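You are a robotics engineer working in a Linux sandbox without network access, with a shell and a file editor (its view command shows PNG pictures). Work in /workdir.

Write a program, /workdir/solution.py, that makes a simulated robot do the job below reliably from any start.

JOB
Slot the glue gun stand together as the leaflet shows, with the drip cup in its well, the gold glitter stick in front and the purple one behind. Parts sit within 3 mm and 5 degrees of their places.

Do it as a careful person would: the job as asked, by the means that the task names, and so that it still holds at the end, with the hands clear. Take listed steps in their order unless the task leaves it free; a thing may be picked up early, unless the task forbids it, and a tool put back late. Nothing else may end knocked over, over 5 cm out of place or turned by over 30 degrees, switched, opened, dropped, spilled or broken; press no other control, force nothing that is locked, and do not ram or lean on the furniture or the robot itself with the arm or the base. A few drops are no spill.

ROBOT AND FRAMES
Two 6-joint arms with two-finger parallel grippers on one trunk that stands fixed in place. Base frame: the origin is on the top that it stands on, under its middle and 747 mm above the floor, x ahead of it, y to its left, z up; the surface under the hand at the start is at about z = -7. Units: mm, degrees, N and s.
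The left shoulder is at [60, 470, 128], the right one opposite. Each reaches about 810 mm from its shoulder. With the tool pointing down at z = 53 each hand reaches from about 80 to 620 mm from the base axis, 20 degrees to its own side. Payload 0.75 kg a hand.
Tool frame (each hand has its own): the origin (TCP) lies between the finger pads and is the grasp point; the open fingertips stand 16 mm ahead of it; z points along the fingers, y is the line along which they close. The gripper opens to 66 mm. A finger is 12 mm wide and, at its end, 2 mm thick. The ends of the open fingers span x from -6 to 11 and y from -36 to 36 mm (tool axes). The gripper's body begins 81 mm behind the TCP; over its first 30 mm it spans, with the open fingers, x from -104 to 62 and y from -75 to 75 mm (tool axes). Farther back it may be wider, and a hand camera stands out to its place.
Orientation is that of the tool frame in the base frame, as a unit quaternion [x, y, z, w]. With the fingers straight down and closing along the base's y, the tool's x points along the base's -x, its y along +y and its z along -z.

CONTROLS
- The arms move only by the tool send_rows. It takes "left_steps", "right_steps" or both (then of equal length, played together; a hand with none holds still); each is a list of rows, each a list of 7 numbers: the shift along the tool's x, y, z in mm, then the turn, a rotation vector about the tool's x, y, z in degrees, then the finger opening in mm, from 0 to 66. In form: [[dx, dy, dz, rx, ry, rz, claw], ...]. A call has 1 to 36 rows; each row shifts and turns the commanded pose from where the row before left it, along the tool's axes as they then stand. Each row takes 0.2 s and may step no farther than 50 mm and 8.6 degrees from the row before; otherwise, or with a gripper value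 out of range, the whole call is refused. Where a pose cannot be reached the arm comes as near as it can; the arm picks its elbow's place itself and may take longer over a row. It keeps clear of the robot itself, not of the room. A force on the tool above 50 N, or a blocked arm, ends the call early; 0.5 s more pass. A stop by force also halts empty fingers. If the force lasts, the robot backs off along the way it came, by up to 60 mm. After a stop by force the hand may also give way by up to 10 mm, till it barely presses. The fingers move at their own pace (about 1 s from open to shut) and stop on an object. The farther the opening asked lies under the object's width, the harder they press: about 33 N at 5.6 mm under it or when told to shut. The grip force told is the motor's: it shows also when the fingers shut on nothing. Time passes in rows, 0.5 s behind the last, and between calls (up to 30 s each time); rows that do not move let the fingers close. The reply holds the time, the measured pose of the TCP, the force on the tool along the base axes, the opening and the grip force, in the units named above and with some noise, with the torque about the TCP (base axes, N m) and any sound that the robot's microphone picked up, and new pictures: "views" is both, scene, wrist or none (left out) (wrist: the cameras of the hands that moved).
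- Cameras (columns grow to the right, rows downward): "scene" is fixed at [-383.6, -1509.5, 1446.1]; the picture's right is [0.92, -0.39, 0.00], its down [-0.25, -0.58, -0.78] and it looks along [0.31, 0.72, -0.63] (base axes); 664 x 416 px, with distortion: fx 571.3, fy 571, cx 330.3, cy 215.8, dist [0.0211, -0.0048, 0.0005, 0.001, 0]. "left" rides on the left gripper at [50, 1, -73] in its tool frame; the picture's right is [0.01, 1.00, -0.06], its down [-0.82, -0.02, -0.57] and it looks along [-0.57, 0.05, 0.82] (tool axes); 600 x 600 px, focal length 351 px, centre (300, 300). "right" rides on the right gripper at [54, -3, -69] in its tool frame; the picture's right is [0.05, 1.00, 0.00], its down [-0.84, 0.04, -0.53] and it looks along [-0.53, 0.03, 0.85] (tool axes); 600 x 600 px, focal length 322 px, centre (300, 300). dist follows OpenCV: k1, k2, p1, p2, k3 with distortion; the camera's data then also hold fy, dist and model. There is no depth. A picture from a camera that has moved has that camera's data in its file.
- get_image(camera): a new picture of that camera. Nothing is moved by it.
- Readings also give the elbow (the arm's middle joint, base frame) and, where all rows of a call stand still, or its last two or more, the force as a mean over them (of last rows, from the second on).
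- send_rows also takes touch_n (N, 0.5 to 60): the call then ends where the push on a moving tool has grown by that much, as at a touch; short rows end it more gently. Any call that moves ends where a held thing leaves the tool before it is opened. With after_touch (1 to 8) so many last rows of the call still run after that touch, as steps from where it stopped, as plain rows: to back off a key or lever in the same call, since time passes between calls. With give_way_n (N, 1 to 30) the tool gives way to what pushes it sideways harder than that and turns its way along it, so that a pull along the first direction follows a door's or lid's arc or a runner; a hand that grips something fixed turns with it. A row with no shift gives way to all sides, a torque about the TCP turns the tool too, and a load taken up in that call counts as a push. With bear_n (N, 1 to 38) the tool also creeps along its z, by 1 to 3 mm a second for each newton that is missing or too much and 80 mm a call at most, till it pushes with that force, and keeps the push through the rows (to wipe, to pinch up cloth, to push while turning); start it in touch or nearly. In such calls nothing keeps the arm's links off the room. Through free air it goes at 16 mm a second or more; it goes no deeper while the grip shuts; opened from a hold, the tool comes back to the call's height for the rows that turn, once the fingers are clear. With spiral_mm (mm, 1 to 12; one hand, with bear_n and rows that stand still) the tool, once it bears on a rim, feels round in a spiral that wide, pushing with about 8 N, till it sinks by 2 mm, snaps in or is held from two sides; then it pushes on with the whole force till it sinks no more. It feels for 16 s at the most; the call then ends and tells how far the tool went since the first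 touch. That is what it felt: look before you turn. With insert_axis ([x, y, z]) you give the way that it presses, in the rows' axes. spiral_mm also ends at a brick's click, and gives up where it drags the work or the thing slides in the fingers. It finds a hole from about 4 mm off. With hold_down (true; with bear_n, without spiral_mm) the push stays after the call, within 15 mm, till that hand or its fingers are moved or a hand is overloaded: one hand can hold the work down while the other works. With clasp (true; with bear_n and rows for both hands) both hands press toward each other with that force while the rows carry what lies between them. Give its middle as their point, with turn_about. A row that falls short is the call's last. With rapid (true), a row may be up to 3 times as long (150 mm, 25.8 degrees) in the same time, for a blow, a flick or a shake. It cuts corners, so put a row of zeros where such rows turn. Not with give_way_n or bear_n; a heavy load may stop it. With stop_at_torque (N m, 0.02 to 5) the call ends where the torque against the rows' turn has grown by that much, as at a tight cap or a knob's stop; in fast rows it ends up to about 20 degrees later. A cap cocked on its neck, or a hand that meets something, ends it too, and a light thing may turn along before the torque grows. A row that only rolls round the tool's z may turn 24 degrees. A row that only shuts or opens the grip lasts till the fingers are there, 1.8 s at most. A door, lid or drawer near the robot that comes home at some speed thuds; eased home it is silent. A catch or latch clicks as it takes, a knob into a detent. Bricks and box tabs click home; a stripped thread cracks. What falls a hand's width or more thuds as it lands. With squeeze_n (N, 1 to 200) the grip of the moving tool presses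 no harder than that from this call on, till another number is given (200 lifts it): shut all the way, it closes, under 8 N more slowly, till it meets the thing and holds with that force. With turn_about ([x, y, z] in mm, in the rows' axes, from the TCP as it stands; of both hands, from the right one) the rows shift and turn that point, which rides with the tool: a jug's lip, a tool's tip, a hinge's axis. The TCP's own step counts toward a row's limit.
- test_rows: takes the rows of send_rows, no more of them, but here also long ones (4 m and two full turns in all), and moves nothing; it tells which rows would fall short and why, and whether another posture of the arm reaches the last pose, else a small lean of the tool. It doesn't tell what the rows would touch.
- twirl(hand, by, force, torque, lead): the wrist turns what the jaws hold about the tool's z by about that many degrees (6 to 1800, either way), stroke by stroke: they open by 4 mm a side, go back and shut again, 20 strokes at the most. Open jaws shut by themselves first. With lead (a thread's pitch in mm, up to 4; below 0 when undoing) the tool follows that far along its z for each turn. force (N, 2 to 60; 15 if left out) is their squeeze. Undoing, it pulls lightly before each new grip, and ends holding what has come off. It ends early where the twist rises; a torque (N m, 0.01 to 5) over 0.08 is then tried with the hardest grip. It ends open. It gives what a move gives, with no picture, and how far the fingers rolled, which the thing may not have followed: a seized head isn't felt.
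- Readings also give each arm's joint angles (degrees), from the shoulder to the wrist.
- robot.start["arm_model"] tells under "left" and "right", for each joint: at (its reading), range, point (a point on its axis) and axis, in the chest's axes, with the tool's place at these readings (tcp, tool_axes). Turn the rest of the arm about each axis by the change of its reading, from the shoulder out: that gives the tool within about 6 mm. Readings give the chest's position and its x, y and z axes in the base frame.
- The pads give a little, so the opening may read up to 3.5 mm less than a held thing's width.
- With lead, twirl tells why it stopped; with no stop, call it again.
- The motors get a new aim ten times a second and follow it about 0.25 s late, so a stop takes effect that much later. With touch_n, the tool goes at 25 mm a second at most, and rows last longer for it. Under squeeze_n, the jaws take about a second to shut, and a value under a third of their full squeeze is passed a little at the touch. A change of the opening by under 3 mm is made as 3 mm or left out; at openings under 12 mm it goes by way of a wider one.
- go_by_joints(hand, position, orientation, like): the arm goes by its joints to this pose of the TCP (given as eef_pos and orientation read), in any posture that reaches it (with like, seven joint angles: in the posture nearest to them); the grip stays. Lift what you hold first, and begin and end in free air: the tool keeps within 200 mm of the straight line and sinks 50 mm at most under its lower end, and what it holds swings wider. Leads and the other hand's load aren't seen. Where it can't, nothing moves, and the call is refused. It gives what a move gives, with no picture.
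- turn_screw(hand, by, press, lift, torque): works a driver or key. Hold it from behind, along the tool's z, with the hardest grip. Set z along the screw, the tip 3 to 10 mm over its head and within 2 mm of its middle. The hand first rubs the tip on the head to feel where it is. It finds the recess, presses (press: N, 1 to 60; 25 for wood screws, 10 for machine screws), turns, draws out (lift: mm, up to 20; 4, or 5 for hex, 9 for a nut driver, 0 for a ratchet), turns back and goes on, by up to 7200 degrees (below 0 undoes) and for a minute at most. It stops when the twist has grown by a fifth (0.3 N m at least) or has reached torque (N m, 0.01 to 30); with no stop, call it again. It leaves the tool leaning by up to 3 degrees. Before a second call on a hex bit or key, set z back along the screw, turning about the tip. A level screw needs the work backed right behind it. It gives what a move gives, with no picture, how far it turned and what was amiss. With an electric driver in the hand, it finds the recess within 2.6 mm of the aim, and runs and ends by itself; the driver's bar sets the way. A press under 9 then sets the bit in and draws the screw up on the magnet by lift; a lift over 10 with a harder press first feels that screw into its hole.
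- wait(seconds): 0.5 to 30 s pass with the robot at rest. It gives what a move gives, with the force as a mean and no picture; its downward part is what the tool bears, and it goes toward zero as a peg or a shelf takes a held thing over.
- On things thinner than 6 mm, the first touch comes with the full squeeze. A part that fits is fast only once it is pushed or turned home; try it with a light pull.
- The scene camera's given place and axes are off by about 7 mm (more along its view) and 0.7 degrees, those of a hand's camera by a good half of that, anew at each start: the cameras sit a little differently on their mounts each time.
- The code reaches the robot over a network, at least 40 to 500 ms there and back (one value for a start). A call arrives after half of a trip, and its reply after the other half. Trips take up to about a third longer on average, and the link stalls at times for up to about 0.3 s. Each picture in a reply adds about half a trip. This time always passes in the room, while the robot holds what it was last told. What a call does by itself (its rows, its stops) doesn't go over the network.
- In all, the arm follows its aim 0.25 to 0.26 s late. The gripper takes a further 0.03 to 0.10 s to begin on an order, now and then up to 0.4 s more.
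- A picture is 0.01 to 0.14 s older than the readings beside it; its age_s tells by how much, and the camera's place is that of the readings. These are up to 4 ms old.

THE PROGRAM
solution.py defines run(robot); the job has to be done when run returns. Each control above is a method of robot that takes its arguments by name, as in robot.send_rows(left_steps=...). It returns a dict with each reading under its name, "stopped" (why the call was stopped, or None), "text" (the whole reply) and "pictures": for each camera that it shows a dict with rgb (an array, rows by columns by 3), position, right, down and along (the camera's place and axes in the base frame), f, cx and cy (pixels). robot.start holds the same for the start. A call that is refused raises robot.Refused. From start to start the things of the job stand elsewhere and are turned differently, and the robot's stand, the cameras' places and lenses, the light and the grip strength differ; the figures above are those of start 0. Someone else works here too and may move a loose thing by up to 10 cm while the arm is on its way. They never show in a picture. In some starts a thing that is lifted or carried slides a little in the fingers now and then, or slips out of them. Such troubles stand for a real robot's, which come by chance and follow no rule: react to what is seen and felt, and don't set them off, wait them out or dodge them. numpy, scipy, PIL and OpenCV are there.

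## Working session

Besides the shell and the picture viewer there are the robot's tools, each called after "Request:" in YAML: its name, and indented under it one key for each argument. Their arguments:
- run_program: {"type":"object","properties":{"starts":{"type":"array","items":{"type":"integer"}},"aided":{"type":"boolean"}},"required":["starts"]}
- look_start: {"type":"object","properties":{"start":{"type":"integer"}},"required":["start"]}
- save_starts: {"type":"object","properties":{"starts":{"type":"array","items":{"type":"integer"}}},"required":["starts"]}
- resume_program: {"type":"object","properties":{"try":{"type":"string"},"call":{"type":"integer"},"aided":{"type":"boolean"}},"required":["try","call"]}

Start 0 reads:
t: 0.0
left_eef_pos: [284.7, 46.1, 268.3]
left_orientation: [0.003, 1.0, 0.008, -0.004]
left_ft_force: [-0.1, 0.8, -0.4]
left_torque: [-0.03, -0.05, 0.0]
left_grip_width: 66.0
left_grip_force: 0.1
left_joint angles: [62.1, 31.0, 0.0, 36.7, 0.0, 113.2, 61.7]
left_elbow: [155.9, 287.9, 353.9]
right_eef_pos: [300.0, -186.1, 276.5]
right_orientation: [-0.003, 1.0, -0.004, -0.004]
right_ft_force: [-0.3, 0.1, 0.8]
right_torque: [-0.04, 0.01, -0.01]
right_grip_width: 66.0
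right_grip_force: 0.0
right_joint angles: [49.8, 3.7, 0.0, 76.2, 0.1, 100.8, 49.4]
right_elbow: [110.8, -410.0, 424.0]
chest position: [0.0, 0.1, 128.0]
chest axes: [[1.0, 0.0001, 0.0], [-0.0001, 1.0, 0.0], [0.0, 0.0, 1.0]]
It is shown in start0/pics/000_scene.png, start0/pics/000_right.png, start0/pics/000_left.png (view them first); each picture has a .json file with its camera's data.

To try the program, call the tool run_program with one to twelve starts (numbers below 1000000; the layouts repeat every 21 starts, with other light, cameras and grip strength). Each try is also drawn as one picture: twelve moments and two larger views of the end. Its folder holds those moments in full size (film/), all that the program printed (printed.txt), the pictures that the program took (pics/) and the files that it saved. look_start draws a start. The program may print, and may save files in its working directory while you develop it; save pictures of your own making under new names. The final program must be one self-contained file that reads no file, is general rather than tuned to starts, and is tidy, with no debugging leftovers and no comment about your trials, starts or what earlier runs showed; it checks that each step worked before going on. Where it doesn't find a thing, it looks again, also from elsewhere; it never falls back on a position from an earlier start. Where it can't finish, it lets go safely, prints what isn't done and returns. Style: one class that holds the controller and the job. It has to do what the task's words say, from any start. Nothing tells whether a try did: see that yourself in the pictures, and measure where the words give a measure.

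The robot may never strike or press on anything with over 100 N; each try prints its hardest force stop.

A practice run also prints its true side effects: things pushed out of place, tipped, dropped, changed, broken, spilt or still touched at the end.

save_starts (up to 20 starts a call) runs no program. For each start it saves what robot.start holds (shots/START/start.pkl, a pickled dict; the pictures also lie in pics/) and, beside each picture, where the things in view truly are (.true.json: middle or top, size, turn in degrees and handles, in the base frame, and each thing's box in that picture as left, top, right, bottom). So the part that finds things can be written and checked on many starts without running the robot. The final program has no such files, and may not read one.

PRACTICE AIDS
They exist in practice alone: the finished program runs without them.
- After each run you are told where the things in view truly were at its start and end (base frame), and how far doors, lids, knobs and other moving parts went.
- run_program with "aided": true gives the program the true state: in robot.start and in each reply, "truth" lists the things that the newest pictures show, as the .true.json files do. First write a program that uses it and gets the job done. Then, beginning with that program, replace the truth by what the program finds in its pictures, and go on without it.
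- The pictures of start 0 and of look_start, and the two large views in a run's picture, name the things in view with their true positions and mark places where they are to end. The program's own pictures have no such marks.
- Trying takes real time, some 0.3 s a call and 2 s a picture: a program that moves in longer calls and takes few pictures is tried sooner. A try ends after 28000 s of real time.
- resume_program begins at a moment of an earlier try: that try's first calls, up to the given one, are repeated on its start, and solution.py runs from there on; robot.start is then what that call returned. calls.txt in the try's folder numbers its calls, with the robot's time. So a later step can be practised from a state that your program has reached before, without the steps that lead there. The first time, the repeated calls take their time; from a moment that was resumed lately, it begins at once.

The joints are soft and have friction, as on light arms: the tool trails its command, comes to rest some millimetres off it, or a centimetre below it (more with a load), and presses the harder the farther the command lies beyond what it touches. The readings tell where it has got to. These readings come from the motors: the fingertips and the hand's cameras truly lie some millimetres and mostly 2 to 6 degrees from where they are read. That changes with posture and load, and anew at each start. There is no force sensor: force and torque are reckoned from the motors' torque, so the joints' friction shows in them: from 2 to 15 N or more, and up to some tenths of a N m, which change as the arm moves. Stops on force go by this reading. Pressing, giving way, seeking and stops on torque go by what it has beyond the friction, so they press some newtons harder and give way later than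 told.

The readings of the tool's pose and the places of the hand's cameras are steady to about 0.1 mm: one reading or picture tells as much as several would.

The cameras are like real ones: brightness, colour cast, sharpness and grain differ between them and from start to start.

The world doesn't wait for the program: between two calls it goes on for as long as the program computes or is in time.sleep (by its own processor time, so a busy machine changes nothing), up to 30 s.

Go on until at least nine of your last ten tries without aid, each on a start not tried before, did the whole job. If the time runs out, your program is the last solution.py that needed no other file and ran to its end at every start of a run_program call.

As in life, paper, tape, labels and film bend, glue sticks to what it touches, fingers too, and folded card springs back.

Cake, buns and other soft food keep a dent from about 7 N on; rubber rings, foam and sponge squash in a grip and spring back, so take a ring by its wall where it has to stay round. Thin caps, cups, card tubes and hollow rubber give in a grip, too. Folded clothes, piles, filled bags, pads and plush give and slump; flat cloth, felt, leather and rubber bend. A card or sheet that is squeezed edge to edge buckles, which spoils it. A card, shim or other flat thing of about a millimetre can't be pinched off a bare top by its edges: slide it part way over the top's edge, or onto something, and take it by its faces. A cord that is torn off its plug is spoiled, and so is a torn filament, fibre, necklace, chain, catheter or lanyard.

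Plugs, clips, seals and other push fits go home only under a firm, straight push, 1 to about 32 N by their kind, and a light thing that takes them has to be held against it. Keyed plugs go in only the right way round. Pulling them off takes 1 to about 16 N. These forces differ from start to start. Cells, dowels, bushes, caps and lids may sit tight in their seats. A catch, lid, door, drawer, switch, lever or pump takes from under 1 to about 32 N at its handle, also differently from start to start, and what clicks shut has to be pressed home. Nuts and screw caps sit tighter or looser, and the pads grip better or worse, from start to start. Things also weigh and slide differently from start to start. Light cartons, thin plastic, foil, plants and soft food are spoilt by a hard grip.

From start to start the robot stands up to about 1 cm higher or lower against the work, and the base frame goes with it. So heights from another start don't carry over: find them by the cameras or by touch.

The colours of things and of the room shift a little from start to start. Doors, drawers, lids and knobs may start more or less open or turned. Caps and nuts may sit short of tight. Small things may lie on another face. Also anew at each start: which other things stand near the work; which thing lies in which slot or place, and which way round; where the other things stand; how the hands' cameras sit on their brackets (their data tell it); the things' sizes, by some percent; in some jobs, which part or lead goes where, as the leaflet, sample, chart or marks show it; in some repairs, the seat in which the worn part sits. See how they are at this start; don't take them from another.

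```bash
cd /workdir; ls -laR . | head -50; cat start0/pics/*.json; nproc; python -V
```

```text
.:
total 16
drwxr-xr-x  4 agent agent 4096 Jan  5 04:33 .
drwxr-xr-x 22 root  root  4096 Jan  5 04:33 ..
drwxr-xr-x  2 agent agent 4096 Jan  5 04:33 pics
drwxr-xr-x  3 agent agent 4096 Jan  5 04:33 start0

./pics:
total 8
drwxr-xr-x 2 agent agent 4096 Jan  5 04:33 .
drwxr-xr-x 4 agent agent 4096 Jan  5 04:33 ..

./start0:
total 12
drwxr-xr-x 3 agent agent 4096 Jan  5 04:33 .
drwxr-xr-x 4 agent agent 4096 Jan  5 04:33 ..
drwxr-xr-x 2 agent agent 4096 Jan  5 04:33 pics

./start0/pics:
total 1332
drwxr-xr-x 2 agent agent   4096 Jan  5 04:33 .
drwxr-xr-x 3 agent agent   4096 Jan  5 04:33 ..
-rw-r--r-- 1 agent agent    194 Jan  1  1970 000_left.json
-rw-r--r-- 1 agent agent 472483 Jan  1  1970 000_left.png
-rw-r--r-- 1 agent agent    195 Jan  1  1970 000_right.json
-rw-r--r-- 1 agent agent 422875 Jan  1  1970 000_right.png
-rw-r--r-- 1 agent agent    274 Jan  1  1970 000_scene.json
-rw-r--r-- 1 agent agent 440707 Jan  1  1970 000_scene.png
{"position": [235.0, 46.5, 341.5], "right": [-0.0072, 0.9973, 0.074], "down": [0.8248, -0.0359, 0.5642], "along": [0.5653, 0.0652, -0.8223], "f": 350.6, "cx": 300.0, "cy": 300.0, "age_s": 0.036}{"position": [246.5, -189.0, 346.2], "right": [-0.0547, 0.9985, -0.0061], "down": [0.849, 0.0497, 0.526], "along": [0.5255, 0.0236, -0.8504], "f": 321.6, "cx": 300.0, "cy": 300.0, "age_s": 0.019}{"position": [-383.6, -1509.5, 1446.1], "right": [0.9192, -0.3938, 0.0], "down": [-0.2469, -0.5763, -0.779], "along": [0.3068, 0.7161, -0.627], "f": 571.3, "cx": 330.3, "cy": 215.8, "fy": 571.0, "dist": [0.0211, -0.0048, 0.0005, 0.001, 0], "model": "radial", "age_s": 0.025}2
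Python 3.13.15
```

View /workdir/start0/pics/000_scene.png

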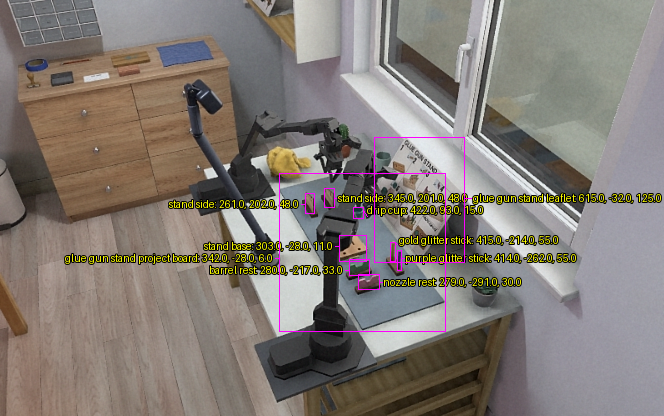

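View /workdir/start0/pics/000_right.png

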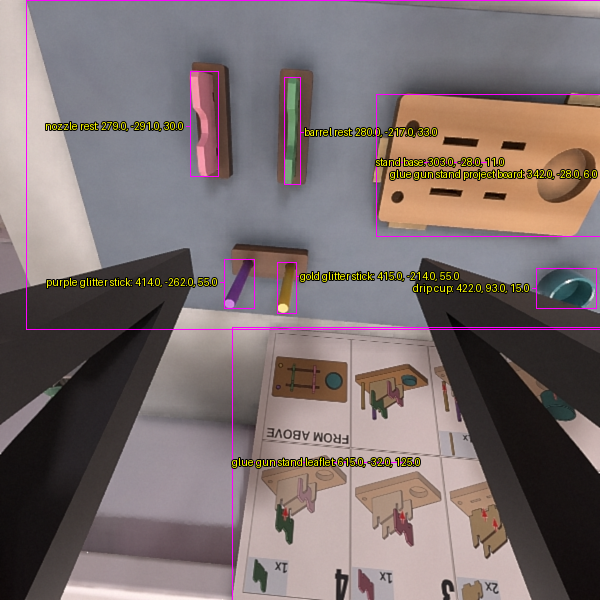

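View /workdir/start0/pics/000_left.png

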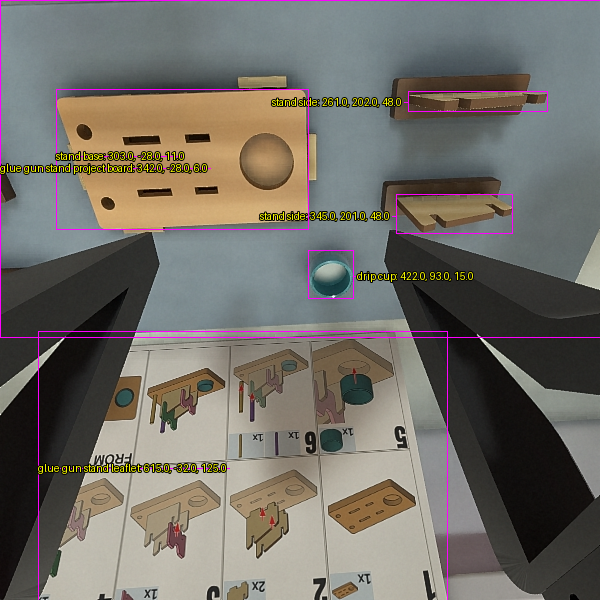

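Request:
save_starts:
  starts: [0,1,2,3,4,5,6,7,8,9,10,11,12,13,14,15,16,17,18,19]

```text
shots/0: start.pkl, pics/000_scene.true.json, pics/000_right.true.json, pics/000_left.true.json
shots/1: start.pkl, pics/000_scene.true.json, pics/000_right.true.json, pics/000_left.true.json
shots/2: start.pkl, pics/000_scene.true.json, pics/000_right.true.json, pics/000_left.true.json
shots/3: start.pkl, pics/000_scene.true.json, pics/000_right.true.json, pics/000_left.true.json
shots/4: start.pkl, pics/000_scene.true.json, pics/000_right.true.json, pics/000_left.true.json
shots/5: start.pkl, pics/000_scene.true.json, pics/000_right.true.json, pics/000_left.true.json
shots/6: start.pkl, pics/000_scene.true.json, pics/000_right.true.json, pics/000_left.true.json
shots/7: start.pkl, pics/000_scene.true.json, pics/000_right.true.json, pics/000_left.true.json
shots/8: start.pkl, pics/000_scene.true.json, pics/000_right.true.json, pics/000_left.true.json
shots/9: start.pkl, pics/000_scene.true.json, pics/000_right.true.json, pics/000_left.true.json
shots/10: start.pkl, pics/000_scene.true.json, pics/000_right.true.json, pics/000_left.true.json
shots/11: start.pkl, pics/000_scene.true.json, pics/000_right.true.json, pics/000_left.true.json
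shots/12: start.pkl, pics/000_scene.true.json, pics/000_right.true.json, pics/000_left.true.json
shots/13: start.pkl, pics/000_scene.true.json, pics/000_right.true.json, pics/000_left.true.json
shots/14: start.pkl, pics/000_scene.true.json, pics/000_right.true.json, pics/000_left.true.json
shots/15: start.pkl, pics/000_scene.true.json, pics/000_right.true.json, pics/000_left.true.json
shots/16: start.pkl, pics/000_scene.true.json, pics/000_right.true.json, pics/000_left.true.json
shots/17: start.pkl, pics/000_scene.true.json, pics/000_right.true.json, pics/000_left.true.json
shots/18: start.pkl, pics/000_scene.true.json, pics/000_right.true.json, pics/000_left.true.json
shots/19: start.pkl, pics/000_scene.true.json, pics/000_right.true.json, pics/000_left.true.json
```

```bash
cd /workdir; ls -R shots | head -30; cat shots/0/pics/*.true.json
```

```text
shots:
0
1
10
11
12
13
14
15
16
17
18
19
2
3
4
5
6
7
8
9

shots/0:
pics
start.pkl

shots/0/pics:
000_left.json
000_left.png
000_left.true.json
{"time_s": 0.0, "things": [{"name": "stand side", "centre": [261.0, 202.0, 48.0], "size": [90.0, 6.0, 86.0], "yaw": -91.0, "tilt": 0, "foot_top_z": [6.0, 91.0], "box": [408, 91, 547, 111]}, {"name": "stand side", "centre": [345.0, 201.0, 48.0], "size": [90.0, 6.0, 86.0], "yaw": -91.0, "tilt": 0, "foot_top_z": [6.0, 91.0], "box": [396, 194, 512, 233]}, {"name": "nozzle rest", "centre": [279.0, -291.0, 30.0], "size": [76.0, 6.0, 50.0], "yaw": 179.0, "tilt": 0, "foot_top_z": [6.0, 55.0]}, {"name": "barrel rest", "centre": [280.0, -217.0, 33.0], "size": [76.0, 6.0, 56.0], "yaw": 179.0, "tilt": 0, "foot_top_z": [6.0, 61.0]}, {"name": "drip cup", "centre": [422.0, 93.0, 15.0], "size": [45.0, 45.0, 26.0], "yaw": 24.0, "tilt": 0, "foot_top_z": [2.0, 27.0], "box": [308, 250, 353, 298]}, {"name":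 "gold glitter stick", "centre": [415.0, -214.0, 55.0], "size": [11.0, 11.0, 100.0], "yaw": -83.0, "tilt": 0, "foot_top_z": [6.0, 105.0]}, {"name": "purple glitter stick", "centre": [414.0, -262.0, 55.0], "size": [11.0, 11.0, 100.0], "yaw": -146.0, "tilt": 0, "foot_top_z": [6.0, 105.0]}, {"name": "stand base", "centre": [303.0, -28.0, 11.0], "size": [199.0, 109.0, 18.0], "yaw": -91.0, "tilt": 0, "foot_top_z": [2.0, 20.0], "box": [56, 89, 308, 229]}, {"name": "glue gun stand project board", "centre": [342.0, -28.0, 6.0], "size": [836.0, 309.0, 27.0], "yaw": -91.0, "tilt": 0, "foot_top_z": [-7.0, 20.0], "box": [0, 0, 600, 337]}, {"name": "glue gun stand leaflet", "centre": [615.0, -32.0, 125.0], "size": [420.0, 193.0, 265.0], "yaw": -91.0, "tilt": 0, "foot_top_z": [-7.0, 258.0], "box": [38, 331, 447, 600]}]}{"time_s": 0.0, "things": [{"name": "stand side", "centre": [261.0, 202.0, 48.0], "size": [90.0, 6.0, 86.0], "yaw": -91.0, "tilt": 0, "foot_top_z": [6.0, 91.0]}, {"name": "stand side", "centre": [345.0, 201.0, 48.0], "size": [90.0, 6.0, 86.0], "yaw": -91.0, "tilt": 0, "foot_top_z": [6.0, 91.0]}, {"name": "nozzle rest", "centre": [279.0, -291.0, 30.0], "size": [76.0, 6.0, 50.0], "yaw": 179.0, "tilt": 0, "foot_top_z": [6.0, 55.0], "box": [190, 71, 218, 176]}, {"name": "barrel rest", "centre": [280.0, -217.0, 33.0], "size": [76.0, 6.0, 56.0], "yaw": 179.0, "tilt": 0, "foot_top_z": [6.0, 61.0], "box": [284, 77, 300, 184]}, {"name": "drip cup", "centre": [422.0, 93.0, 15.0], "size": [45.0, 45.0, 26.0], "yaw": 24.0, "tilt": 0, "foot_top_z": [2.0, 27.0], "box": [536, 268, 596, 308]}, {"name": "gold glitter stick", "centre": [415.0, -214.0, 55.0], "size": [11.0, 11.0, 100.0], "yaw": -83.0, "tilt": 0, "foot_top_z": [6.0, 105.0], "box": [277, 262, 296, 313]}, {"name": "purple glitter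 stick", "centre": [414.0, -262.0, 55.0], "size": [11.0, 11.0, 100.0], "yaw": -146.0, "tilt": 0, "foot_top_z": [6.0, 105.0], "box": [224, 259, 254, 308]}, {"name": "stand base", "centre": [303.0, -28.0, 11.0], "size": [199.0, 109.0, 18.0], "yaw": -91.0, "tilt": 0, "foot_top_z": [2.0, 20.0], "box": [376, 94, 600, 236]}, {"name": "glue gun stand project board", "centre": [342.0, -28.0, 6.0], "size": [836.0, 309.0, 27.0], "yaw": -91.0, "tilt": 0, "foot_top_z": [-7.0, 20.0], "box": [26, 0, 600, 329]}, {"name": "glue gun stand leaflet", "centre": [615.0, -32.0, 125.0], "size": [420.0, 193.0, 265.0], "yaw": -91.0, "tilt": 0, "foot_top_z": [-7.0, 258.0], "box": [232, 327, 600, 600]}]}{"time_s": 0.0, "things": [{"name": "stand side", "centre": [261.0, 202.0, 48.0], "size": [90.0, 6.0, 86.0], "yaw": -91.0, "tilt": 0, "foot_top_z": [6.0, 91.0], "box": [305, 193, 314, 213]}, {"name": "stand side", "centre": [345.0, 201.0, 48.0], "size": [90.0, 6.0, 86.0], "yaw": -91.0, "tilt": 0, "foot_top_z": [6.0, 91.0], "box": [324, 188, 334, 207]}, {"name": "nozzle rest", "centre": [279.0, -291.0, 30.0], "size": [76.0, 6.0, 50.0], "yaw": 179.0, "tilt": 0, "foot_top_z": [6.0, 55.0], "box": [358, 274, 379, 289]}, {"name": "barrel rest", "centre": [280.0, -217.0, 33.0], "size": [76.0, 6.0, 56.0], "yaw": 179.0, "tilt": 0, "foot_top_z": [6.0, 61.0], "box": [349, 259, 369, 275]}, {"name": "drip cup", "centre": [422.0, 93.0, 15.0], "size": [45.0, 45.0, 26.0], "yaw": 24.0, "tilt": 0, "foot_top_z": [2.0, 27.0], "box": [353, 207, 363, 218]}, {"name": "gold glitter stick", "centre": [415.0, -214.0, 55.0], "size": [11.0, 11.0, 100.0], "yaw": -83.0, "tilt": 0, "foot_top_z": [6.0, 105.0], "box": [390, 242, 395, 261]}, {"name": "purple glitter stick", "centre": [414.0, -262.0, 55.0], "size": [11.0, 11.0, 100.0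], "yaw": -146.0, "tilt": 0, "foot_top_z": [6.0, 105.0], "box": [397, 250, 401, 270]}, {"name": "stand base", "centre": [303.0, -28.0, 11.0], "size": [199.0, 109.0, 18.0], "yaw": -91.0, "tilt": 0, "foot_top_z": [2.0, 20.0], "box": [339, 235, 366, 261]}, {"name": "glue gun stand project board", "centre": [342.0, -28.0, 6.0], "size": [836.0, 309.0, 27.0], "yaw": -91.0, "tilt": 0, "foot_top_z": [-7.0, 20.0], "box": [279, 173, 445, 331]}, {"name": "glue gun stand leaflet", "centre": [615.0, -32.0, 125.0], "size": [420.0, 193.0, 265.0], "yaw": -91.0, "tilt": 0, "foot_top_z": [-7.0, 258.0], "box": [374, 137, 464, 262]}]}
```

```bash
cd /workdir; cat > show.py <<'E'
import json,pickle,numpy as np
for s in range(20):
    T=json.load(open(f'shots/{s}/pics/000_scene.true.json'))['things']
    st=pickle.load(open(f'shots/{s}/start.pkl','rb'))
    print(s, st['left_eef_pos'], st['right_eef_pos'])
    for t in T: print('   ',t['name'][:14].ljust(14),t['centre'],t['size'],t['yaw'],t['tilt'],t['foot_top_z'])
E
python show.py | head -90; python -c "
import pickle
st=pickle.load(open('shots/0/start.pkl','rb'))
for k,v in st.items():
    if k!='pictures': print(k,v)
print({k:list(v) for k,v in st['pictures'].items()})
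"
```

```text
0 [284.7, 46.1, 268.3] [300.0, -186.1, 276.5]
    stand side     [261.0, 202.0, 48.0] [90.0, 6.0, 86.0] -91.0 0 [6.0, 91.0]
    stand side     [345.0, 201.0, 48.0] [90.0, 6.0, 86.0] -91.0 0 [6.0, 91.0]
    nozzle rest    [279.0, -291.0, 30.0] [76.0, 6.0, 50.0] 179.0 0 [6.0, 55.0]
    barrel rest    [280.0, -217.0, 33.0] [76.0, 6.0, 56.0] 179.0 0 [6.0, 61.0]
    drip cup       [422.0, 93.0, 15.0] [45.0, 45.0, 26.0] 24.0 0 [2.0, 27.0]
    gold glitter s [415.0, -214.0, 55.0] [11.0, 11.0, 100.0] -83.0 0 [6.0, 105.0]
    purple glitter [414.0, -262.0, 55.0] [11.0, 11.0, 100.0] -146.0 0 [6.0, 105.0]
    stand base     [303.0, -28.0, 11.0] [199.0, 109.0, 18.0] -91.0 0 [2.0, 20.0]
    glue gun stand [342.0, -28.0, 6.0] [836.0, 309.0, 27.0] -91.0 0 [-7.0, 20.0]
    glue gun stand [615.0, -32.0, 125.0] [420.0, 193.0, 265.0] -91.0 0 [-7.0, 258.0]
1 [338.1, 97.2, 214.5] [281.4, -213.5, 323.0]
    stand side     [295.0, 179.0, 47.0] [85.0, 6.0, 81.0] -93.0 0 [6.0, 87.0]
    stand side     [375.0, 175.0, 47.0] [85.0, 6.0, 81.0] -93.0 0 [6.0, 87.0]
    nozzle rest    [297.0, -219.0, 30.0] [72.0, 6.0, 47.0] 177.0 0 [6.0, 53.0]
    barrel rest    [293.0, -290.0, 33.0] [72.0, 6.0, 53.0] 177.0 0 [6.0, 59.0]
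    drip cup       [421.0, 81.0, 15.0] [43.0, 43.0, 25.0] 19.0 0 [2.0, 27.0]
    gold glitter s [425.0, -222.0, 53.0] [10.0, 10.0, 95.0] -97.0 0 [6.0, 101.0]
    purple glitter [422.0, -268.0, 53.0] [10.0, 10.0, 95.0] 164.0 0 [6.0, 101.0]
    stand base     [325.0, -41.0, 11.0] [189.0, 104.0, 17.0] -93.0 0 [2.0, 19.0]
    glue gun stand [363.0, -43.0, 7.0] [795.0, 293.0, 26.0] -93.0 0 [-6.0, 19.0]
    brush pot      [111.0, 279.0, 41.0] [70.0, 70.0, 95.0] -34.0 0 [-6.0, 89.0]
    glue gun stand [622.0, -99.0, 126.0] [420.0, 193.0, 265.0] -93.0 0 [-6.0, 259.0]
    grey-potted su [681.0, 249.0, 46.0] [84.0, 84.0, 105.0] 44.0 0 [-6.0, 99.0]
2 [348.0, 51.8, 209.9] [361.6, -206.9, 211.9]
    stand side     [255.0, 217.0, 43.0] [84.0, 6.0, 80.0] -94.0 0 [3.0, 83.0]
    stand side     [335.0, 211.0, 43.0] [84.0, 6.0, 80.0] -94.0 0 [3.0, 83.0]
    nozzle rest    [236.0, -265.0, 22.0] [71.0, 6.0, 47.0] 173.0 0 [-1.0, 46.0]
    barrel rest    [252.0, -196.0, 25.0] [71.0, 6.0, 52.0] 180.0 0 [-1.0, 51.0]
    drip cup       [371.0, 18.0, 11.0] [43.0, 43.0, 24.0] -88.0 0 [-1.0, 23.0]
    gold glitter s [378.0, -182.0, 49.0] [10.0, 10.0, 94.0] -5.0 0 [3.0, 96.0]
    purple glitter [375.0, -227.0, 49.0] [10.0, 10.0, 94.0] 71.0 0 [3.0, 96.0]
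    stand base     [283.0, -1.0, 7.0] [187.0, 103.0, 17.0] -94.0 0 [-1.0, 16.0]
    glue gun stand [320.0, -3.0, 3.0] [786.0, 290.0, 25.0] -94.0 0 [-10.0, 16.0]
    glue gun stand [588.0, -56.0, 123.0] [420.0, 193.0, 265.0] -94.0 0 [-10.0, 256.0]
    white-potted s [573.0, -406.0, 43.0] [84.0, 84.0, 105.0] 172.0 0 [-10.0, 95.0]
3 [322.2, 143.4, 217.0] [310.8, -166.2, 282.8]
    stand side     [261.0, 224.0, 51.0] [89.0, 6.0, 85.0] -89.0 0 [8.0, 93.0]
    stand side     [345.0, 225.0, 51.0] [89.0, 6.0, 85.0] -89.0 0 [8.0, 93.0]
    nozzle rest    [292.0, -191.0, 33.0] [75.0, 6.0, 49.0] -179.0 0 [8.0, 57.0]
    barrel rest    [293.0, -265.0, 36.0] [75.0, 6.0, 55.0] -179.0 0 [8.0, 63.0]
    drip cup       [410.0, 118.0, 17.0] [45.0, 45.0, 26.0] -132.0 0 [4.0, 30.0]
    gold glitter s [425.0, -185.0, 57.0] [11.0, 11.0, 99.0] -119.0 0 [8.0, 107.0]
    purple glitter [426.0, -233.0, 57.0] [11.0, 11.0, 99.0] 131.0 0 [8.0, 107.0]
    stand base     [309.0, -3.0, 13.0] [198.0, 109.0, 18.0] -89.0 0 [4.0, 22.0]
    glue gun stand [348.0, -2.0, 8.0] [831.0, 307.0, 27.0] -89.0 0 [-5.0, 22.0]
    glue gun stand [618.0, 36.0, 128.0] [420.0, 193.0, 265.0] -89.0 0 [-5.0, 260.0]
4 [351.1, 28.0, 212.3] [322.3, -266.1, 291.9]
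    stand side     [290.0, 162.0, 47.0] [89.0, 6.0, 85.0] -94.0 0 [4.0, 89.0]
    stand side     [374.0, 156.0, 47.0] [89.0, 6.0, 85.0] -94.0 0 [4.0, 89.0]
    nozzle rest    [286.0, -254.0, 29.0] [75.0, 6.0, 49.0] -4.0 0 [4.0, 53.0]
    barrel rest    [281.0, -328.0, 32.0] [75.0, 6.0, 55.0] -4.0 0 [4.0, 59.0]
    drip cup       [428.0, -15.0, 13.0] [45.0, 45.0, 26.0] 178.0 0 [0.0, 26.0]
    gold glitter s [420.0, -259.0, 53.0] [11.0, 11.0, 99.0] -151.0 0 [4.0, 103.0]
    purple glitter [416.0, -307.0, 53.0] [11.0, 11.0, 99.0] -138.0 0 [4.0, 103.0]
    stand base     [319.0, -68.0, 9.0] [198.0, 109.0, 18.0] -94.0 0 [0.0, 18.0]
    glue gun stand [358.0, -71.0, 4.0] [831.0, 307.0, 27.0] -94.0 0 [-9.0, 18.0]
    glue gun stand [628.0, -73.0, 124.0] [420.0, 193.0, 265.0] -94.0 0 [-9.0, 256.0]
5 [334.4, 109.1, 214.5] [312.8, -730.7, 206.2]
    stand side     [271.0, 205.0, 48.0] [87.0, 6.0, 83.0] -88.0 0 [6.0, 89.0]
    stand side     [354.0, 207.0, 48.0] [87.0, 6.0, 83.0] -88.0 0 [6.0, 89.0]
    nozzle rest    [309.0, -201.0, 30.0] [74.0, 6.0, 48.0] 2.0 0 [6.0, 54.0]
    barrel rest    [312.0, -273.0, 33.0] [74.0, 6.0, 54.0] 2.0 0 [6.0, 60.0]
    drip cup       [414.0, 173.0, 15.0] [44.0, 44.0, 25.0] 0.0 0 [2.0, 27.0]
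    gold glitter s [440.0, -193.0, 54.0] [11.0, 11.0, 97.0] 37.0 0 [6.0, 103.0]
    purple glitter [441.0, -239.0, 54.0] [11.0, 11.0, 97.0] -136.0 0 [6.0, 103.0]
    stand base     [322.0, -16.0, 11.0] [194.0, 107.0, 17.0] -88.0 0 [2.0, 19.0]
    glue gun stand [361.0, -15.0, 6.0] [813.0, 300.0, 26.0] -88.0 0 [-7.0, 19.0]
    glue gun stand [633.0, -8.0, 126.0] [420.0, 193.0, 265.0] -87.0 0 [-7.0, 259.0]
    white-potted s [621.0, 326.0, 46.0] [84.0, 84.0, 105.0] 75.0 0 [-7.0, 98.0]
6 [348.4, 50.8, 216.9] [287.8, -204.8, 282.8]
    stand side     [267.0, 151.0, 51.0] [88.0, 6.0, 84.0] -88.0 0 [9.0, 93.0]
    stand side     [350.0, 154.0, 51.0] [88.0, 6.0, 84.0] -88.0 0 [9.0, 93.0]
    nozzle rest    [305.0, -258.0, 33.0] [74.0, 6.0, 49.0] -178.0 0 [9.0, 58.0]
    barrel rest    [307.0, -331.0, 36.0] [74.0, 6.0, 55.0] -178.0 0 [9.0, 64.0]
    drip cup       [398.0, 89.0, 18.0] [44.0, 44.0, 25.0] 67.0 0 [5.0, 30.0]
    gold glitter s [436.0, -250.0, 58.0] [11.0, 11.0, 98.0] 3.0 0 [9.0, 106.0]
    purple glitter [438.0, -296.0, 58.0] [11.0, 11.0, 98.0] 154.0 0 [9.0, 106.0]
    stand base     [318.0, -72.0, 14.0] [195.0, 107.0, 18.0] -88.0 0 [5.0, 23.0]
    glue gun stand [357.0, -71.0, 9.0] [819.0, 302.0, 26.0] -88.0 0 [-4.0, 23.0]
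    glue gun stand [632.0, -69.0, 129.0] [420.0, 193.0, 265.0] -89.0 0 [-4.0, 262.0]
7 [351.5, 26.1, 212.6] [291.3, -199.9, 268.1]
    stand side     [301.0, 180.0, 47.0] [87.0, 6.0, 83.0] -94.0 0 [5.0, 88.0]
    stand side     [383.0, 174.0, 47.0] [87.0, 6.0, 83.0] -94.0 0 [5.0, 88.0]
    nozzle rest    [288.0, -319.0, 25.0] [74.0, 6.0, 48.0] -180.0 0 [1.0, 50.0]
    barrel rest    [296.0, -227.0, 32.0] [74.0, 6.0, 54.0] 176.0 0 [5.0, 59.0]
    drip cup       [459.0, 44.0, 14.0] [44.0, 44.0, 25.0] 140.0 0 [1.0, 26.0]
    gold glitter s [427.0, -233.0, 53.0] [11.0, 11.0, 97.0] -11.0 0 [5.0, 102.0]
    purple glitter [423.0, -279.0, 53.0] [11.0, 11.0, 97.0] -159.0 0 [5.0, 102.0]
    stand base     [329.0, -45.0, 10.0] [194.0, 107.0, 17.0] -94.0 0 [1.0, 19.0]
stopped None
text t: 0.0
left_eef_pos: [284.7, 46.1, 268.3]
left_orientation: [0.003, 1.0, 0.008, -0.004]
left_ft_force: [-0.1, 0.8, -0.4]
left_torque: [-0.03, -0.05, 0.0]
left_grip_width: 66.0
left_grip_force: 0.1
left_joint angles: [62.1, 31.0, 0.0, 36.7, 0.0, 113.2, 61.7]
left_elbow: [155.9, 287.9, 353.9]
right_eef_pos: [300.0, -186.1, 276.5]
right_orientation: [-0.003, 1.0, -0.004, -0.004]
right_ft_force: [-0.3, 0.1, 0.8]
right_torque: [-0.04, 0.01, -0.01]
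right_grip_width: 66.0
right_grip_force: 0.0
right_joint angles: [49.8, 3.7, 0.0, 76.2, 0.1, 100.8, 49.4]
right_elbow: [110.8, -410.0, 424.0]
chest position: [0.0, 0.1, 128.0]
chest axes: [[1.0, 0.0001, 0.0], [-0.0001, 1.0, 0.0], [0.0, 0.0, 1.0]]
t 0.0
left_eef_pos [284.7, 46.1, 268.3]
left_orientation [0.003, 1.0, 0.008, -0.004]
left_ft_force [-0.1, 0.8, -0.4]
left_torque [-0.03, -0.05, 0.0]
left_grip_width 66.0
left_grip_force 0.1
left_joint angles [62.1, 31.0, 0.0, 36.7, 0.0, 113.2, 61.7]
left_elbow [155.9, 287.9, 353.9]
right_eef_pos [300.0, -186.1, 276.5]
right_orientation [-0.003, 1.0, -0.004, -0.004]
right_ft_force [-0.3, 0.1, 0.8]
right_torque [-0.04, 0.01, -0.01]
right_grip_width 66.0
right_grip_force 0.0
right_joint angles [49.8, 3.7, 0.0, 76.2, 0.1, 100.8, 49.4]
right_elbow [110.8, -410.0, 424.0]
chest position [0.0, 0.1, 128.0]
chest axes [[1.0, 0.0001, 0.0], [-0.0001, 1.0, 0.0], [0.0, 0.0, 1.0]]
arm_model {'left': {'at': [62.1, 31.01, 0.0, 36.74, 0.01, 113.23, 61.71], 'range': [[-175.0, 175.0], [-104.0, 70.0], [0.0, 0.0], [2.0, 178.0], [-175.0, 175.0], [-105.0, 126.0], [-175.0, 175.0]], 'point': [[60.0, 470.0, -48.0], [60.0, 470.0, 0.0], [60.0, 470.0, 0.0], [156.2, 288.3, 226.5], [242.9, 124.7, 302.2], [286.2, 42.9, 340.0], [285.3, 44.5, 235.3]], 'axis': [[0.0, 0.0, -1.0], [0.8837, 0.468, 0.0], [0.0, 0.0, 0.0], [0.8837, 0.468, 0.0], [-0.4332, 0.818, -0.3786], [0.8838, 0.4679, -0.0001], [0.0082, -0.0152, 0.9999]], 'slides': [False, False, False, False, False, False, False], 'tcp': [284.6, 46.0, 140.3], 'tool_axes': [[-1.0, 0.006, 0.0075], [0.0061, 0.9999, 0.0151], [-0.0074, 0.0152, -0.9999]]}, 'right': {'at': [49.75, 3.7, 0.0, 76.18, 0.13, 100.81, 49.43], 'range': [[-175.0, 175.0], [-104.0, 70.0], [0.0, 0.0], [2.0, 178.0], [-175.0, 175.0], [-105.0, 126.0], [-175.0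, 175.0]], 'point': [[60.0, -470.0, -48.0], [60.0, -470.0, 0.0], [60.0, -470.0, 0.0], [110.9, -409.8, 295.6], [238.1, -259.6, 330.7], [301.7, -184.4, 348.2], [300.7, -185.3, 243.5]], 'axis': [[0.0, 0.0, 1.0], [-0.7633, 0.6461, 0.0], [0.0, 0.0, 0.0], [-0.7633, 0.6461, 0.0], [0.636, 0.7514, 0.1756], [-0.7635, 0.6458, 0.0022], [-0.0096, -0.0079, -0.9999]], 'slides': [False, False, False, False, False, False, False], 'tcp': [299.9, -186.0, 148.5], 'tool_axes': [[-0.9999, -0.0052, 0.0088], [-0.0053, 1.0, -0.0079], [-0.0088, -0.0079, -0.9999]]}}
{'scene': ['position', 'right', 'down', 'along', 'f', 'cx', 'cy', 'fy', 'dist', 'model', 'age_s', 'rgb'], 'right': ['position', 'right', 'down', 'along', 'f', 'cx', 'cy', 'age_s', 'rgb'], 'left': ['position', 'right', 'down', 'along', 'f', 'cx', 'cy', 'age_s', 'rgb']}Traceback (most recent call last):
  File "/workdir/show.py", line 6, in <module>
    for t in T: print('   ',t['name'][:14].ljust(14),t['centre'],t['size'],t['yaw'],t['tilt'],t['foot_top_z'])
                                                                 ~^^^^^^^^
KeyError: 'size'
```

```bash
cd /workdir; python -c "
import pickle,numpy as np,cv2
for j in range(4):
  rows=[]
  for s in range(j*3,j*3+3):
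    st=pickle.load(open(f'shots/{s}/start.pkl','rb'))
    p=st['pictures']
    rows.append(np.hstack([p['left']['rgb'][::-1,::-1],p['right']['rgb'][::-1,::-1]]))
  cv2.imwrite(f'pics/m{j}.png',np.vstack(rows)[...,::-1])
"
```

```text
(no output)
```

View /workdir/pics/m0.png

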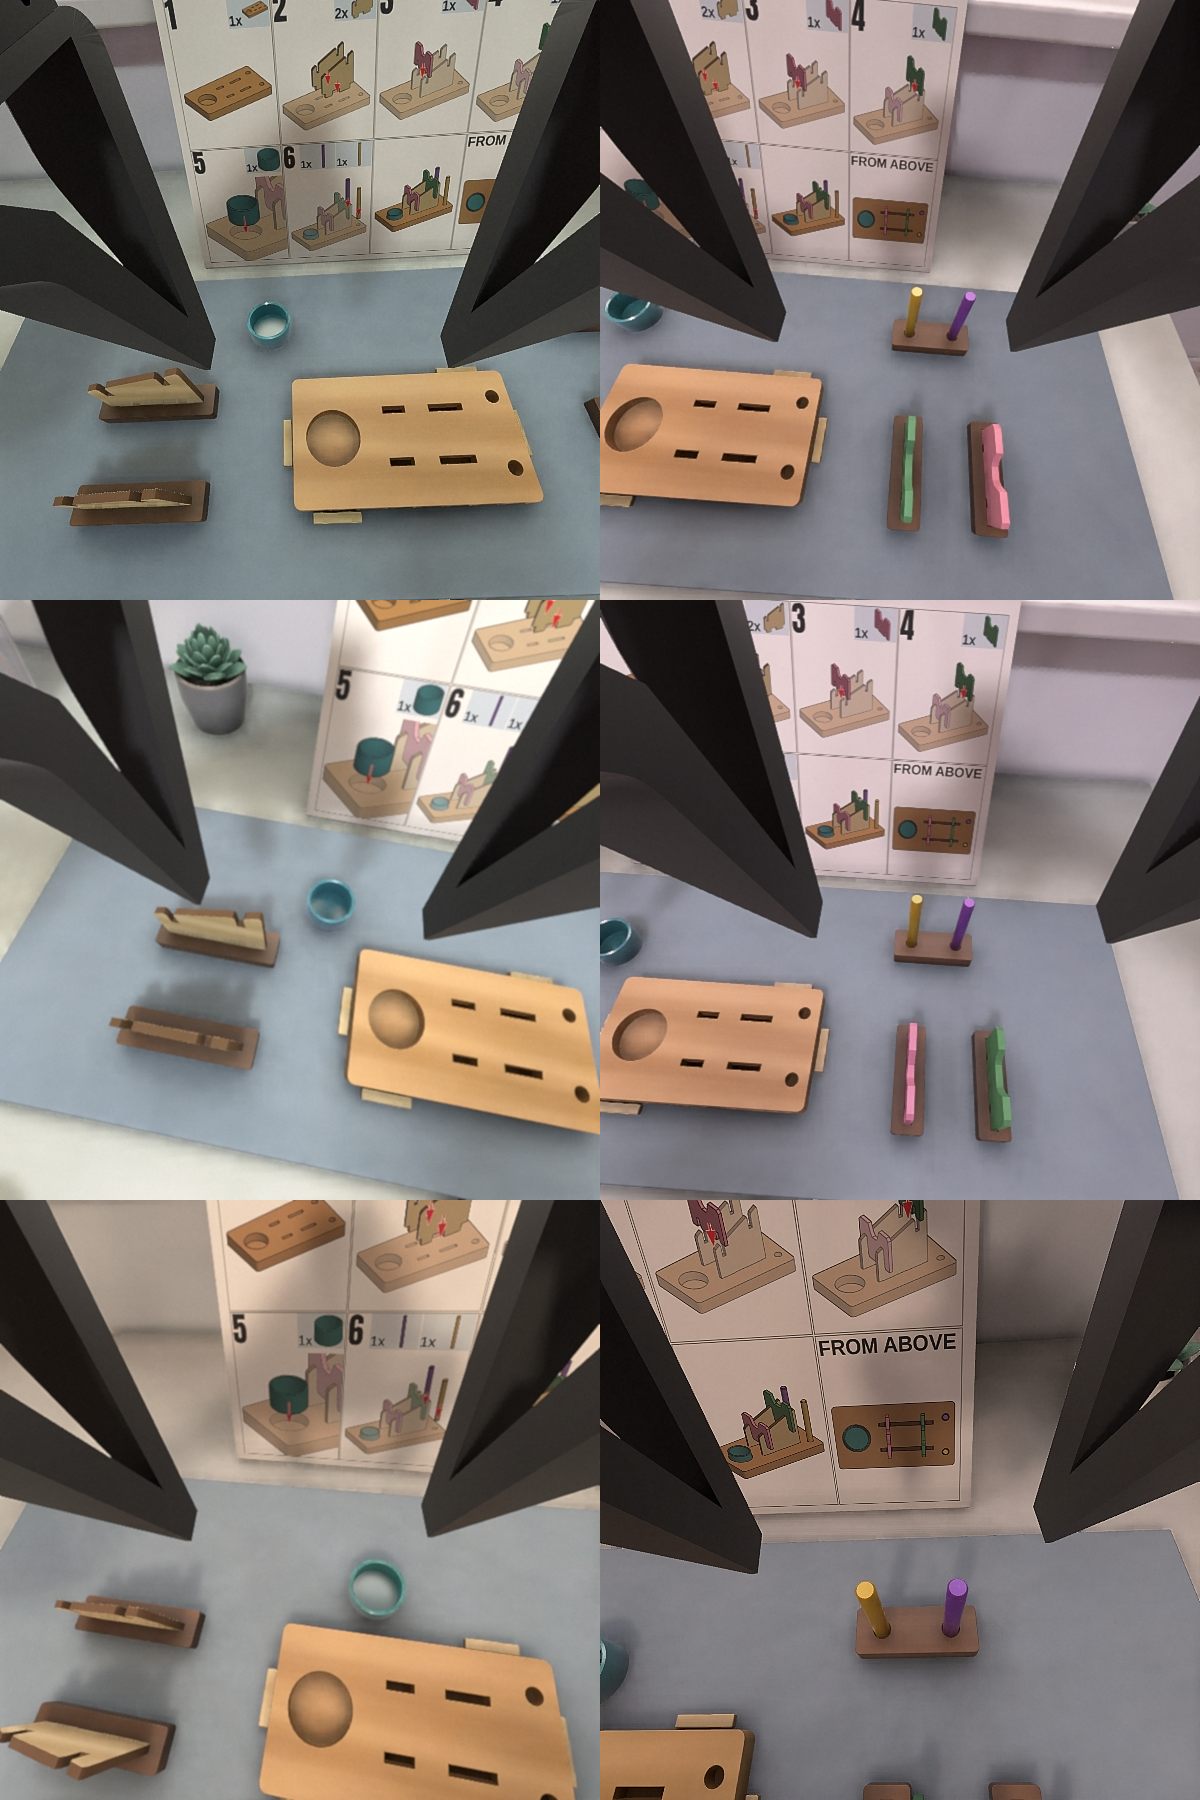

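```bash
cd /workdir; cat > show.py <<'E'
import json,pickle,numpy as np
for s in range(20):
    T=json.load(open(f'shots/{s}/pics/000_scene.true.json'))['things']
    st=pickle.load(open(f'shots/{s}/start.pkl','rb'))
    b=[t for t in T if t['name']=='stand base'][0]
    bd=[t for t in T if 'board' in t['name']][0]
    k=bd['size'][0]/840
    a=np.radians(b['yaw']); R=np.array([[np.cos(a),np.sin(a)],[-np.sin(a),np.cos(a)]])
    print(s, [int(x) for x in st['left_eef_pos']], [int(x) for x in st['right_eef_pos']], 'base',b['centre'][:2],b['yaw'],b['foot_top_z'],'k %.3f'%k)
    o=''
    for t in T:
        if 'size' not in t: o+=' ?'+str(t); continue
        if 'stand ' in t['name'] and 'side' not in t['name']: continue
        p=R@(np.array(t['centre'][:2])-b['centre'][:2])/k
        o+=' %s(%d,%d,y%d,t%d,z%d)'%(t['name'].replace('stand ','')[:6],p[0],p[1],(t['yaw']-b['yaw']+180)%360-180,t['tilt'],t['foot_top_z'][0]-b['foot_top_z'][0])
    print('   ',o)
E
python show.py
```

```text
0 [284, 46, 268] [300, -186, 276] base [303.0, -28.0] -91.0 [2.0, 20.0] k 0.995
     side(-230,-46,y0,t0,z4) side(-230,38,y0,t0,z4) nozzle(264,-19,y-90,t0,z4) barrel(190,-19,y-90,t0,z4) drip c(-123,117,y115,t0,z0) gold g(184,115,y8,t0,z4) purple(233,115,y-55,t0,z4)
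1 [338, 97, 214] [281, -213, 323] base [325.0, -41.0] -93.0 [2.0, 19.0] k 0.946
     side(-230,-43,y0,t0,z4) side(-230,40,y0,t0,z4) nozzle(189,-19,y-90,t0,z4) barrel(264,-19,y-90,t0,z4) drip c(-134,94,y112,t0,z0) gold g(185,115,y-4,t0,z4) purple(234,114,y-103,t0,z4) brush (-325,-243,y59,t0,z-8) grey-p(-325,359,y137,t0,z-8)
2 [348, 51, 209] [361, -206, 211] base [283.0, -1.0] -94.0 [-1.0, 16.0] k 0.936
     side(-230,-46,y0,t0,z4) side(-229,39,y0,t0,z4) nozzle(284,-30,y-93,t0,z0) barrel(210,-18,y-86,t0,z0) drip c(-26,92,y6,t0,z0) gold g(185,114,y89,t0,z4) purple(234,114,y165,t0,z4) white-(410,339,y-94,t0,z-9)
3 [322, 143, 217] [310, -166, 282] base [309.0, -3.0] -89.0 [4.0, 22.0] k 0.989
     side(-230,-44,y0,t0,z4) side(-229,40,y0,t0,z4) nozzle(189,-20,y-90,t0,z4) barrel(264,-20,y-90,t0,z4) drip c(-120,104,y-43,t0,z0) gold g(185,114,y-30,t0,z4) purple(234,114,y-140,t0,z4)
4 [351, 28, 212] [322, -266, 291] base [319.0, -68.0] -94.0 [0.0, 18.0] k 0.989
     side(-229,-45,y0,t0,z4) side(-229,39,y0,t0,z4) nozzle(189,-20,y90,t0,z4) barrel(264,-19,y90,t0,z4) drip c(-61,106,y-88,t0,z0) gold g(185,115,y-57,t0,z4) purple(234,114,y-44,t0,z4)
5 [334, 109, 214] [312, -730, 206] base [322.0, -16.0] -88.0 [2.0, 19.0] k 0.968
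     side(-230,-44,y0,t0,z4) side(-229,41,y0,t0,z4) nozzle(190,-20,y90,t0,z4) barrel(265,-19,y90,t0,z4) drip c(-191,101,y88,t0,z0) gold g(187,115,y125,t0,z4) purple(234,114,y-48,t0,z4) white-(-342,321,y163,t0,z-9)
6 [348, 50, 216] [287, -204, 282] base [318.0, -72.0] -88.0 [5.0, 23.0] k 0.975
     side(-230,-44,y0,t0,z4) side(-230,40,y0,t0,z4) nozzle(190,-19,y-90,t0,z4) barrel(265,-20,y-90,t0,z4) drip c(-162,87,y155,t0,z0) gold g(186,114,y91,t0,z4) purple(233,114,y-118,t0,z4)
7 [351, 26, 212] [291, -199, 268] base [329.0, -45.0] -94.0 [1.0, 19.0] k 0.968
     side(-229,-45,y0,t0,z4) side(-229,39,y0,t0,z4) nozzle(285,-22,y-86,t0,z0) barrel(189,-20,y-90,t0,z4) drip c(-101,127,y-126,t0,z0) gold g(186,114,y83,t0,z4) purple(234,113,y-65,t0,z4)
8 [312, 164, 242] [326, -133, 217] base [321.0, 15.0] -88.0 [5.0, 22.0] k 0.945
     side(-230,-45,y0,t0,z3) side(-230,38,y0,t0,z3) nozzle(189,-18,y90,t0,z3) barrel(265,-17,y90,t0,z3) drip c(-154,127,y169,t0,z0) gold g(185,116,y-178,t0,z3) purple(233,116,y-103,t0,z3)
9 [338, 94, 210] [321, -266, 258] base [333.0, -42.0] -93.0 [-1.0, 16.0] k 0.943
     side(-230,-42,y0,t0,z3) side(-229,42,y0,t0,z3) nozzle(213,-22,y-86,t0,z0) barrel(264,-22,y-90,t0,z3) drip c(-90,131,y10,t0,z0) gold g(187,113,y-65,t0,z3) purple(235,113,y154,t0,z3) grey-p(440,343,y61,t0,z-9)
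10 [348, 48, 215] [301, -183, 266] base [315.0, -58.0] -91.0 [3.0, 21.0] k 0.999
     side(-229,-46,y0,t0,z4) side(-229,39,y0,t0,z4) nozzle(169,-2,y94,t0,z0) barrel(265,-19,y90,t0,z4) drip c(-185,81,y-2,t0,z0) gold g(186,115,y-47,t0,z4) purple(234,115,y46,t0,z4)
11 [349, 44, 215] [274, -222, 306] base [310.0, -38.0] -89.0 [4.0, 21.0] k 0.954
     side(-230,-44,y0,t0,z3) side(-230,40,y0,t0,z3) nozzle(241,-29,y-92,t0,z0) barrel(189,-20,y-90,t0,z3) drip c(-1,135,y85,t0,z0) gold g(186,115,y82,t0,z3) purple(234,114,y-74,t0,z3)
12 [347, 58, 213] [298, -188, 289] base [298.0, -38.0] -94.0 [1.0, 18.0] k 0.927
     side(-230,-45,y0,t0,z4) side(-229,40,y0,t0,z4) nozzle(265,-21,y-90,t0,z4) barrel(189,-21,y-90,t0,z4) drip c(-68,100,y97,t0,z0) gold g(186,113,y-155,t0,z4) purple(234,113,y-87,t0,z4)
13 [288, -3, 213] [414, -381, 215] base [325.0, -135.0] -90.0 [2.0, 19.0] k 0.936
     side(-229,-45,y0,t0,z4) side(-229,39,y0,t0,z4) nozzle(242,-24,y-90,t0,z0) barrel(190,-19,y-90,t0,z4) drip c(-170,107,y78,t0,z0) gold g(185,115,y-27,t0,z4) purple(234,115,y116,t0,z4)
14 [287, 25, 264] [298, -293, 350] base [313.0, -122.0] -93.0 [7.0, 25.0] k 0.974
     side(-229,-45,y0,t0,z4) side(-230,39,y0,t0,z4) nozzle(189,-18,y90,t0,z4) barrel(264,-19,y90,t0,z4) drip c(-181,116,y37,t0,z0) gold g(185,115,y172,t0,z4) purple(232,116,y-127,t0,z4)
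15 [348, 50, 218] [294, -195, 267] base [316.0, -42.0] -88.0 [7.0, 24.0] k 0.982
     side(-230,-44,y0,t0,z3) side(-229,39,y0,t0,z3) nozzle(264,-20,y-90,t0,z3) barrel(189,-19,y-90,t0,z3) drip c(-27,112,y-176,t0,z0) gold g(185,114,y-38,t0,z3) purple(233,115,y96,t0,z3) grey-p(-287,364,y98,t0,z-9)
16 [338, 97, 214] [353, -282, 238] base [314.0, -31.0] -88.0 [2.0, 20.0] k 0.996
     side(-229,-44,y0,t0,z4) side(-229,41,y0,t0,z4) nozzle(265,-21,y-90,t0,z4) barrel(190,-20,y-90,t0,z4) drip c(-105,117,y-43,t0,z0) gold g(186,113,y-63,t0,z4) purple(234,114,y81,t0,z4) grey-p(372,344,y-129,t0,z-9)
17 [396, 469, 267] [294, -334, 273] base [315.0, -132.0] -92.0 [8.0, 25.0] k 0.943
     side(-229,-44,y0,t0,z4) side(-229,40,y0,t0,z4) nozzle(189,-20,y-90,t0,z4) barrel(265,-21,y-90,t0,z4) drip c(-30,136,y-178,t0,z0) gold g(185,113,y63,t0,z4) purple(234,113,y12,t0,z4) ?{'name': 'yellow t-shirt', 'centre': [298.0, 425.0, 34.0], 'corners': [[210.0, 377.0, 59.0], [292.0, 328.0, 30.0], [422.0, 438.0, 5.0], [333.0, 539.0, 2.0]], 'top_z': 102.0, 'own_corners': [[237.0, 403.0, 1.0], [290.0, 448.0, 1.0], [404.0, 410.0, 1.0], [321.0, 385.0, 0.0]], 'lies_open': 0.17, 'neck': [313.0, 403.0, 76.0]}
18 [343, 75, 219] [300, -184, 301] base [323.0, -26.0] -89.0 [8.0, 25.0] k 0.950
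     side(-230,-43,y0,t0,z4) side(-229,41,y0,t0,z4) nozzle(264,-21,y-90,t0,z4) barrel(189,-21,y-90,t0,z4) drip c(-188,80,y-119,t0,z0) gold g(186,113,y165,t0,z4) purple(234,113,y-165,t0,z4)
19 [288, -5, 210] [338, -415, 280] base [327.0, -137.0] -87.0 [-1.0, 17.0] k 0.960
     side(-229,-47,y0,t0,z4) side(-229,38,y0,t0,z4) nozzle(265,-18,y-90,t0,z4) barrel(219,-24,y-73,t0,z0) drip c(-37,119,y32,t0,z0) gold g(185,116,y-110,t0,z4) purple(232,116,y-148,t0,z4) cactus(335,346,y78,t0,z-8)
```

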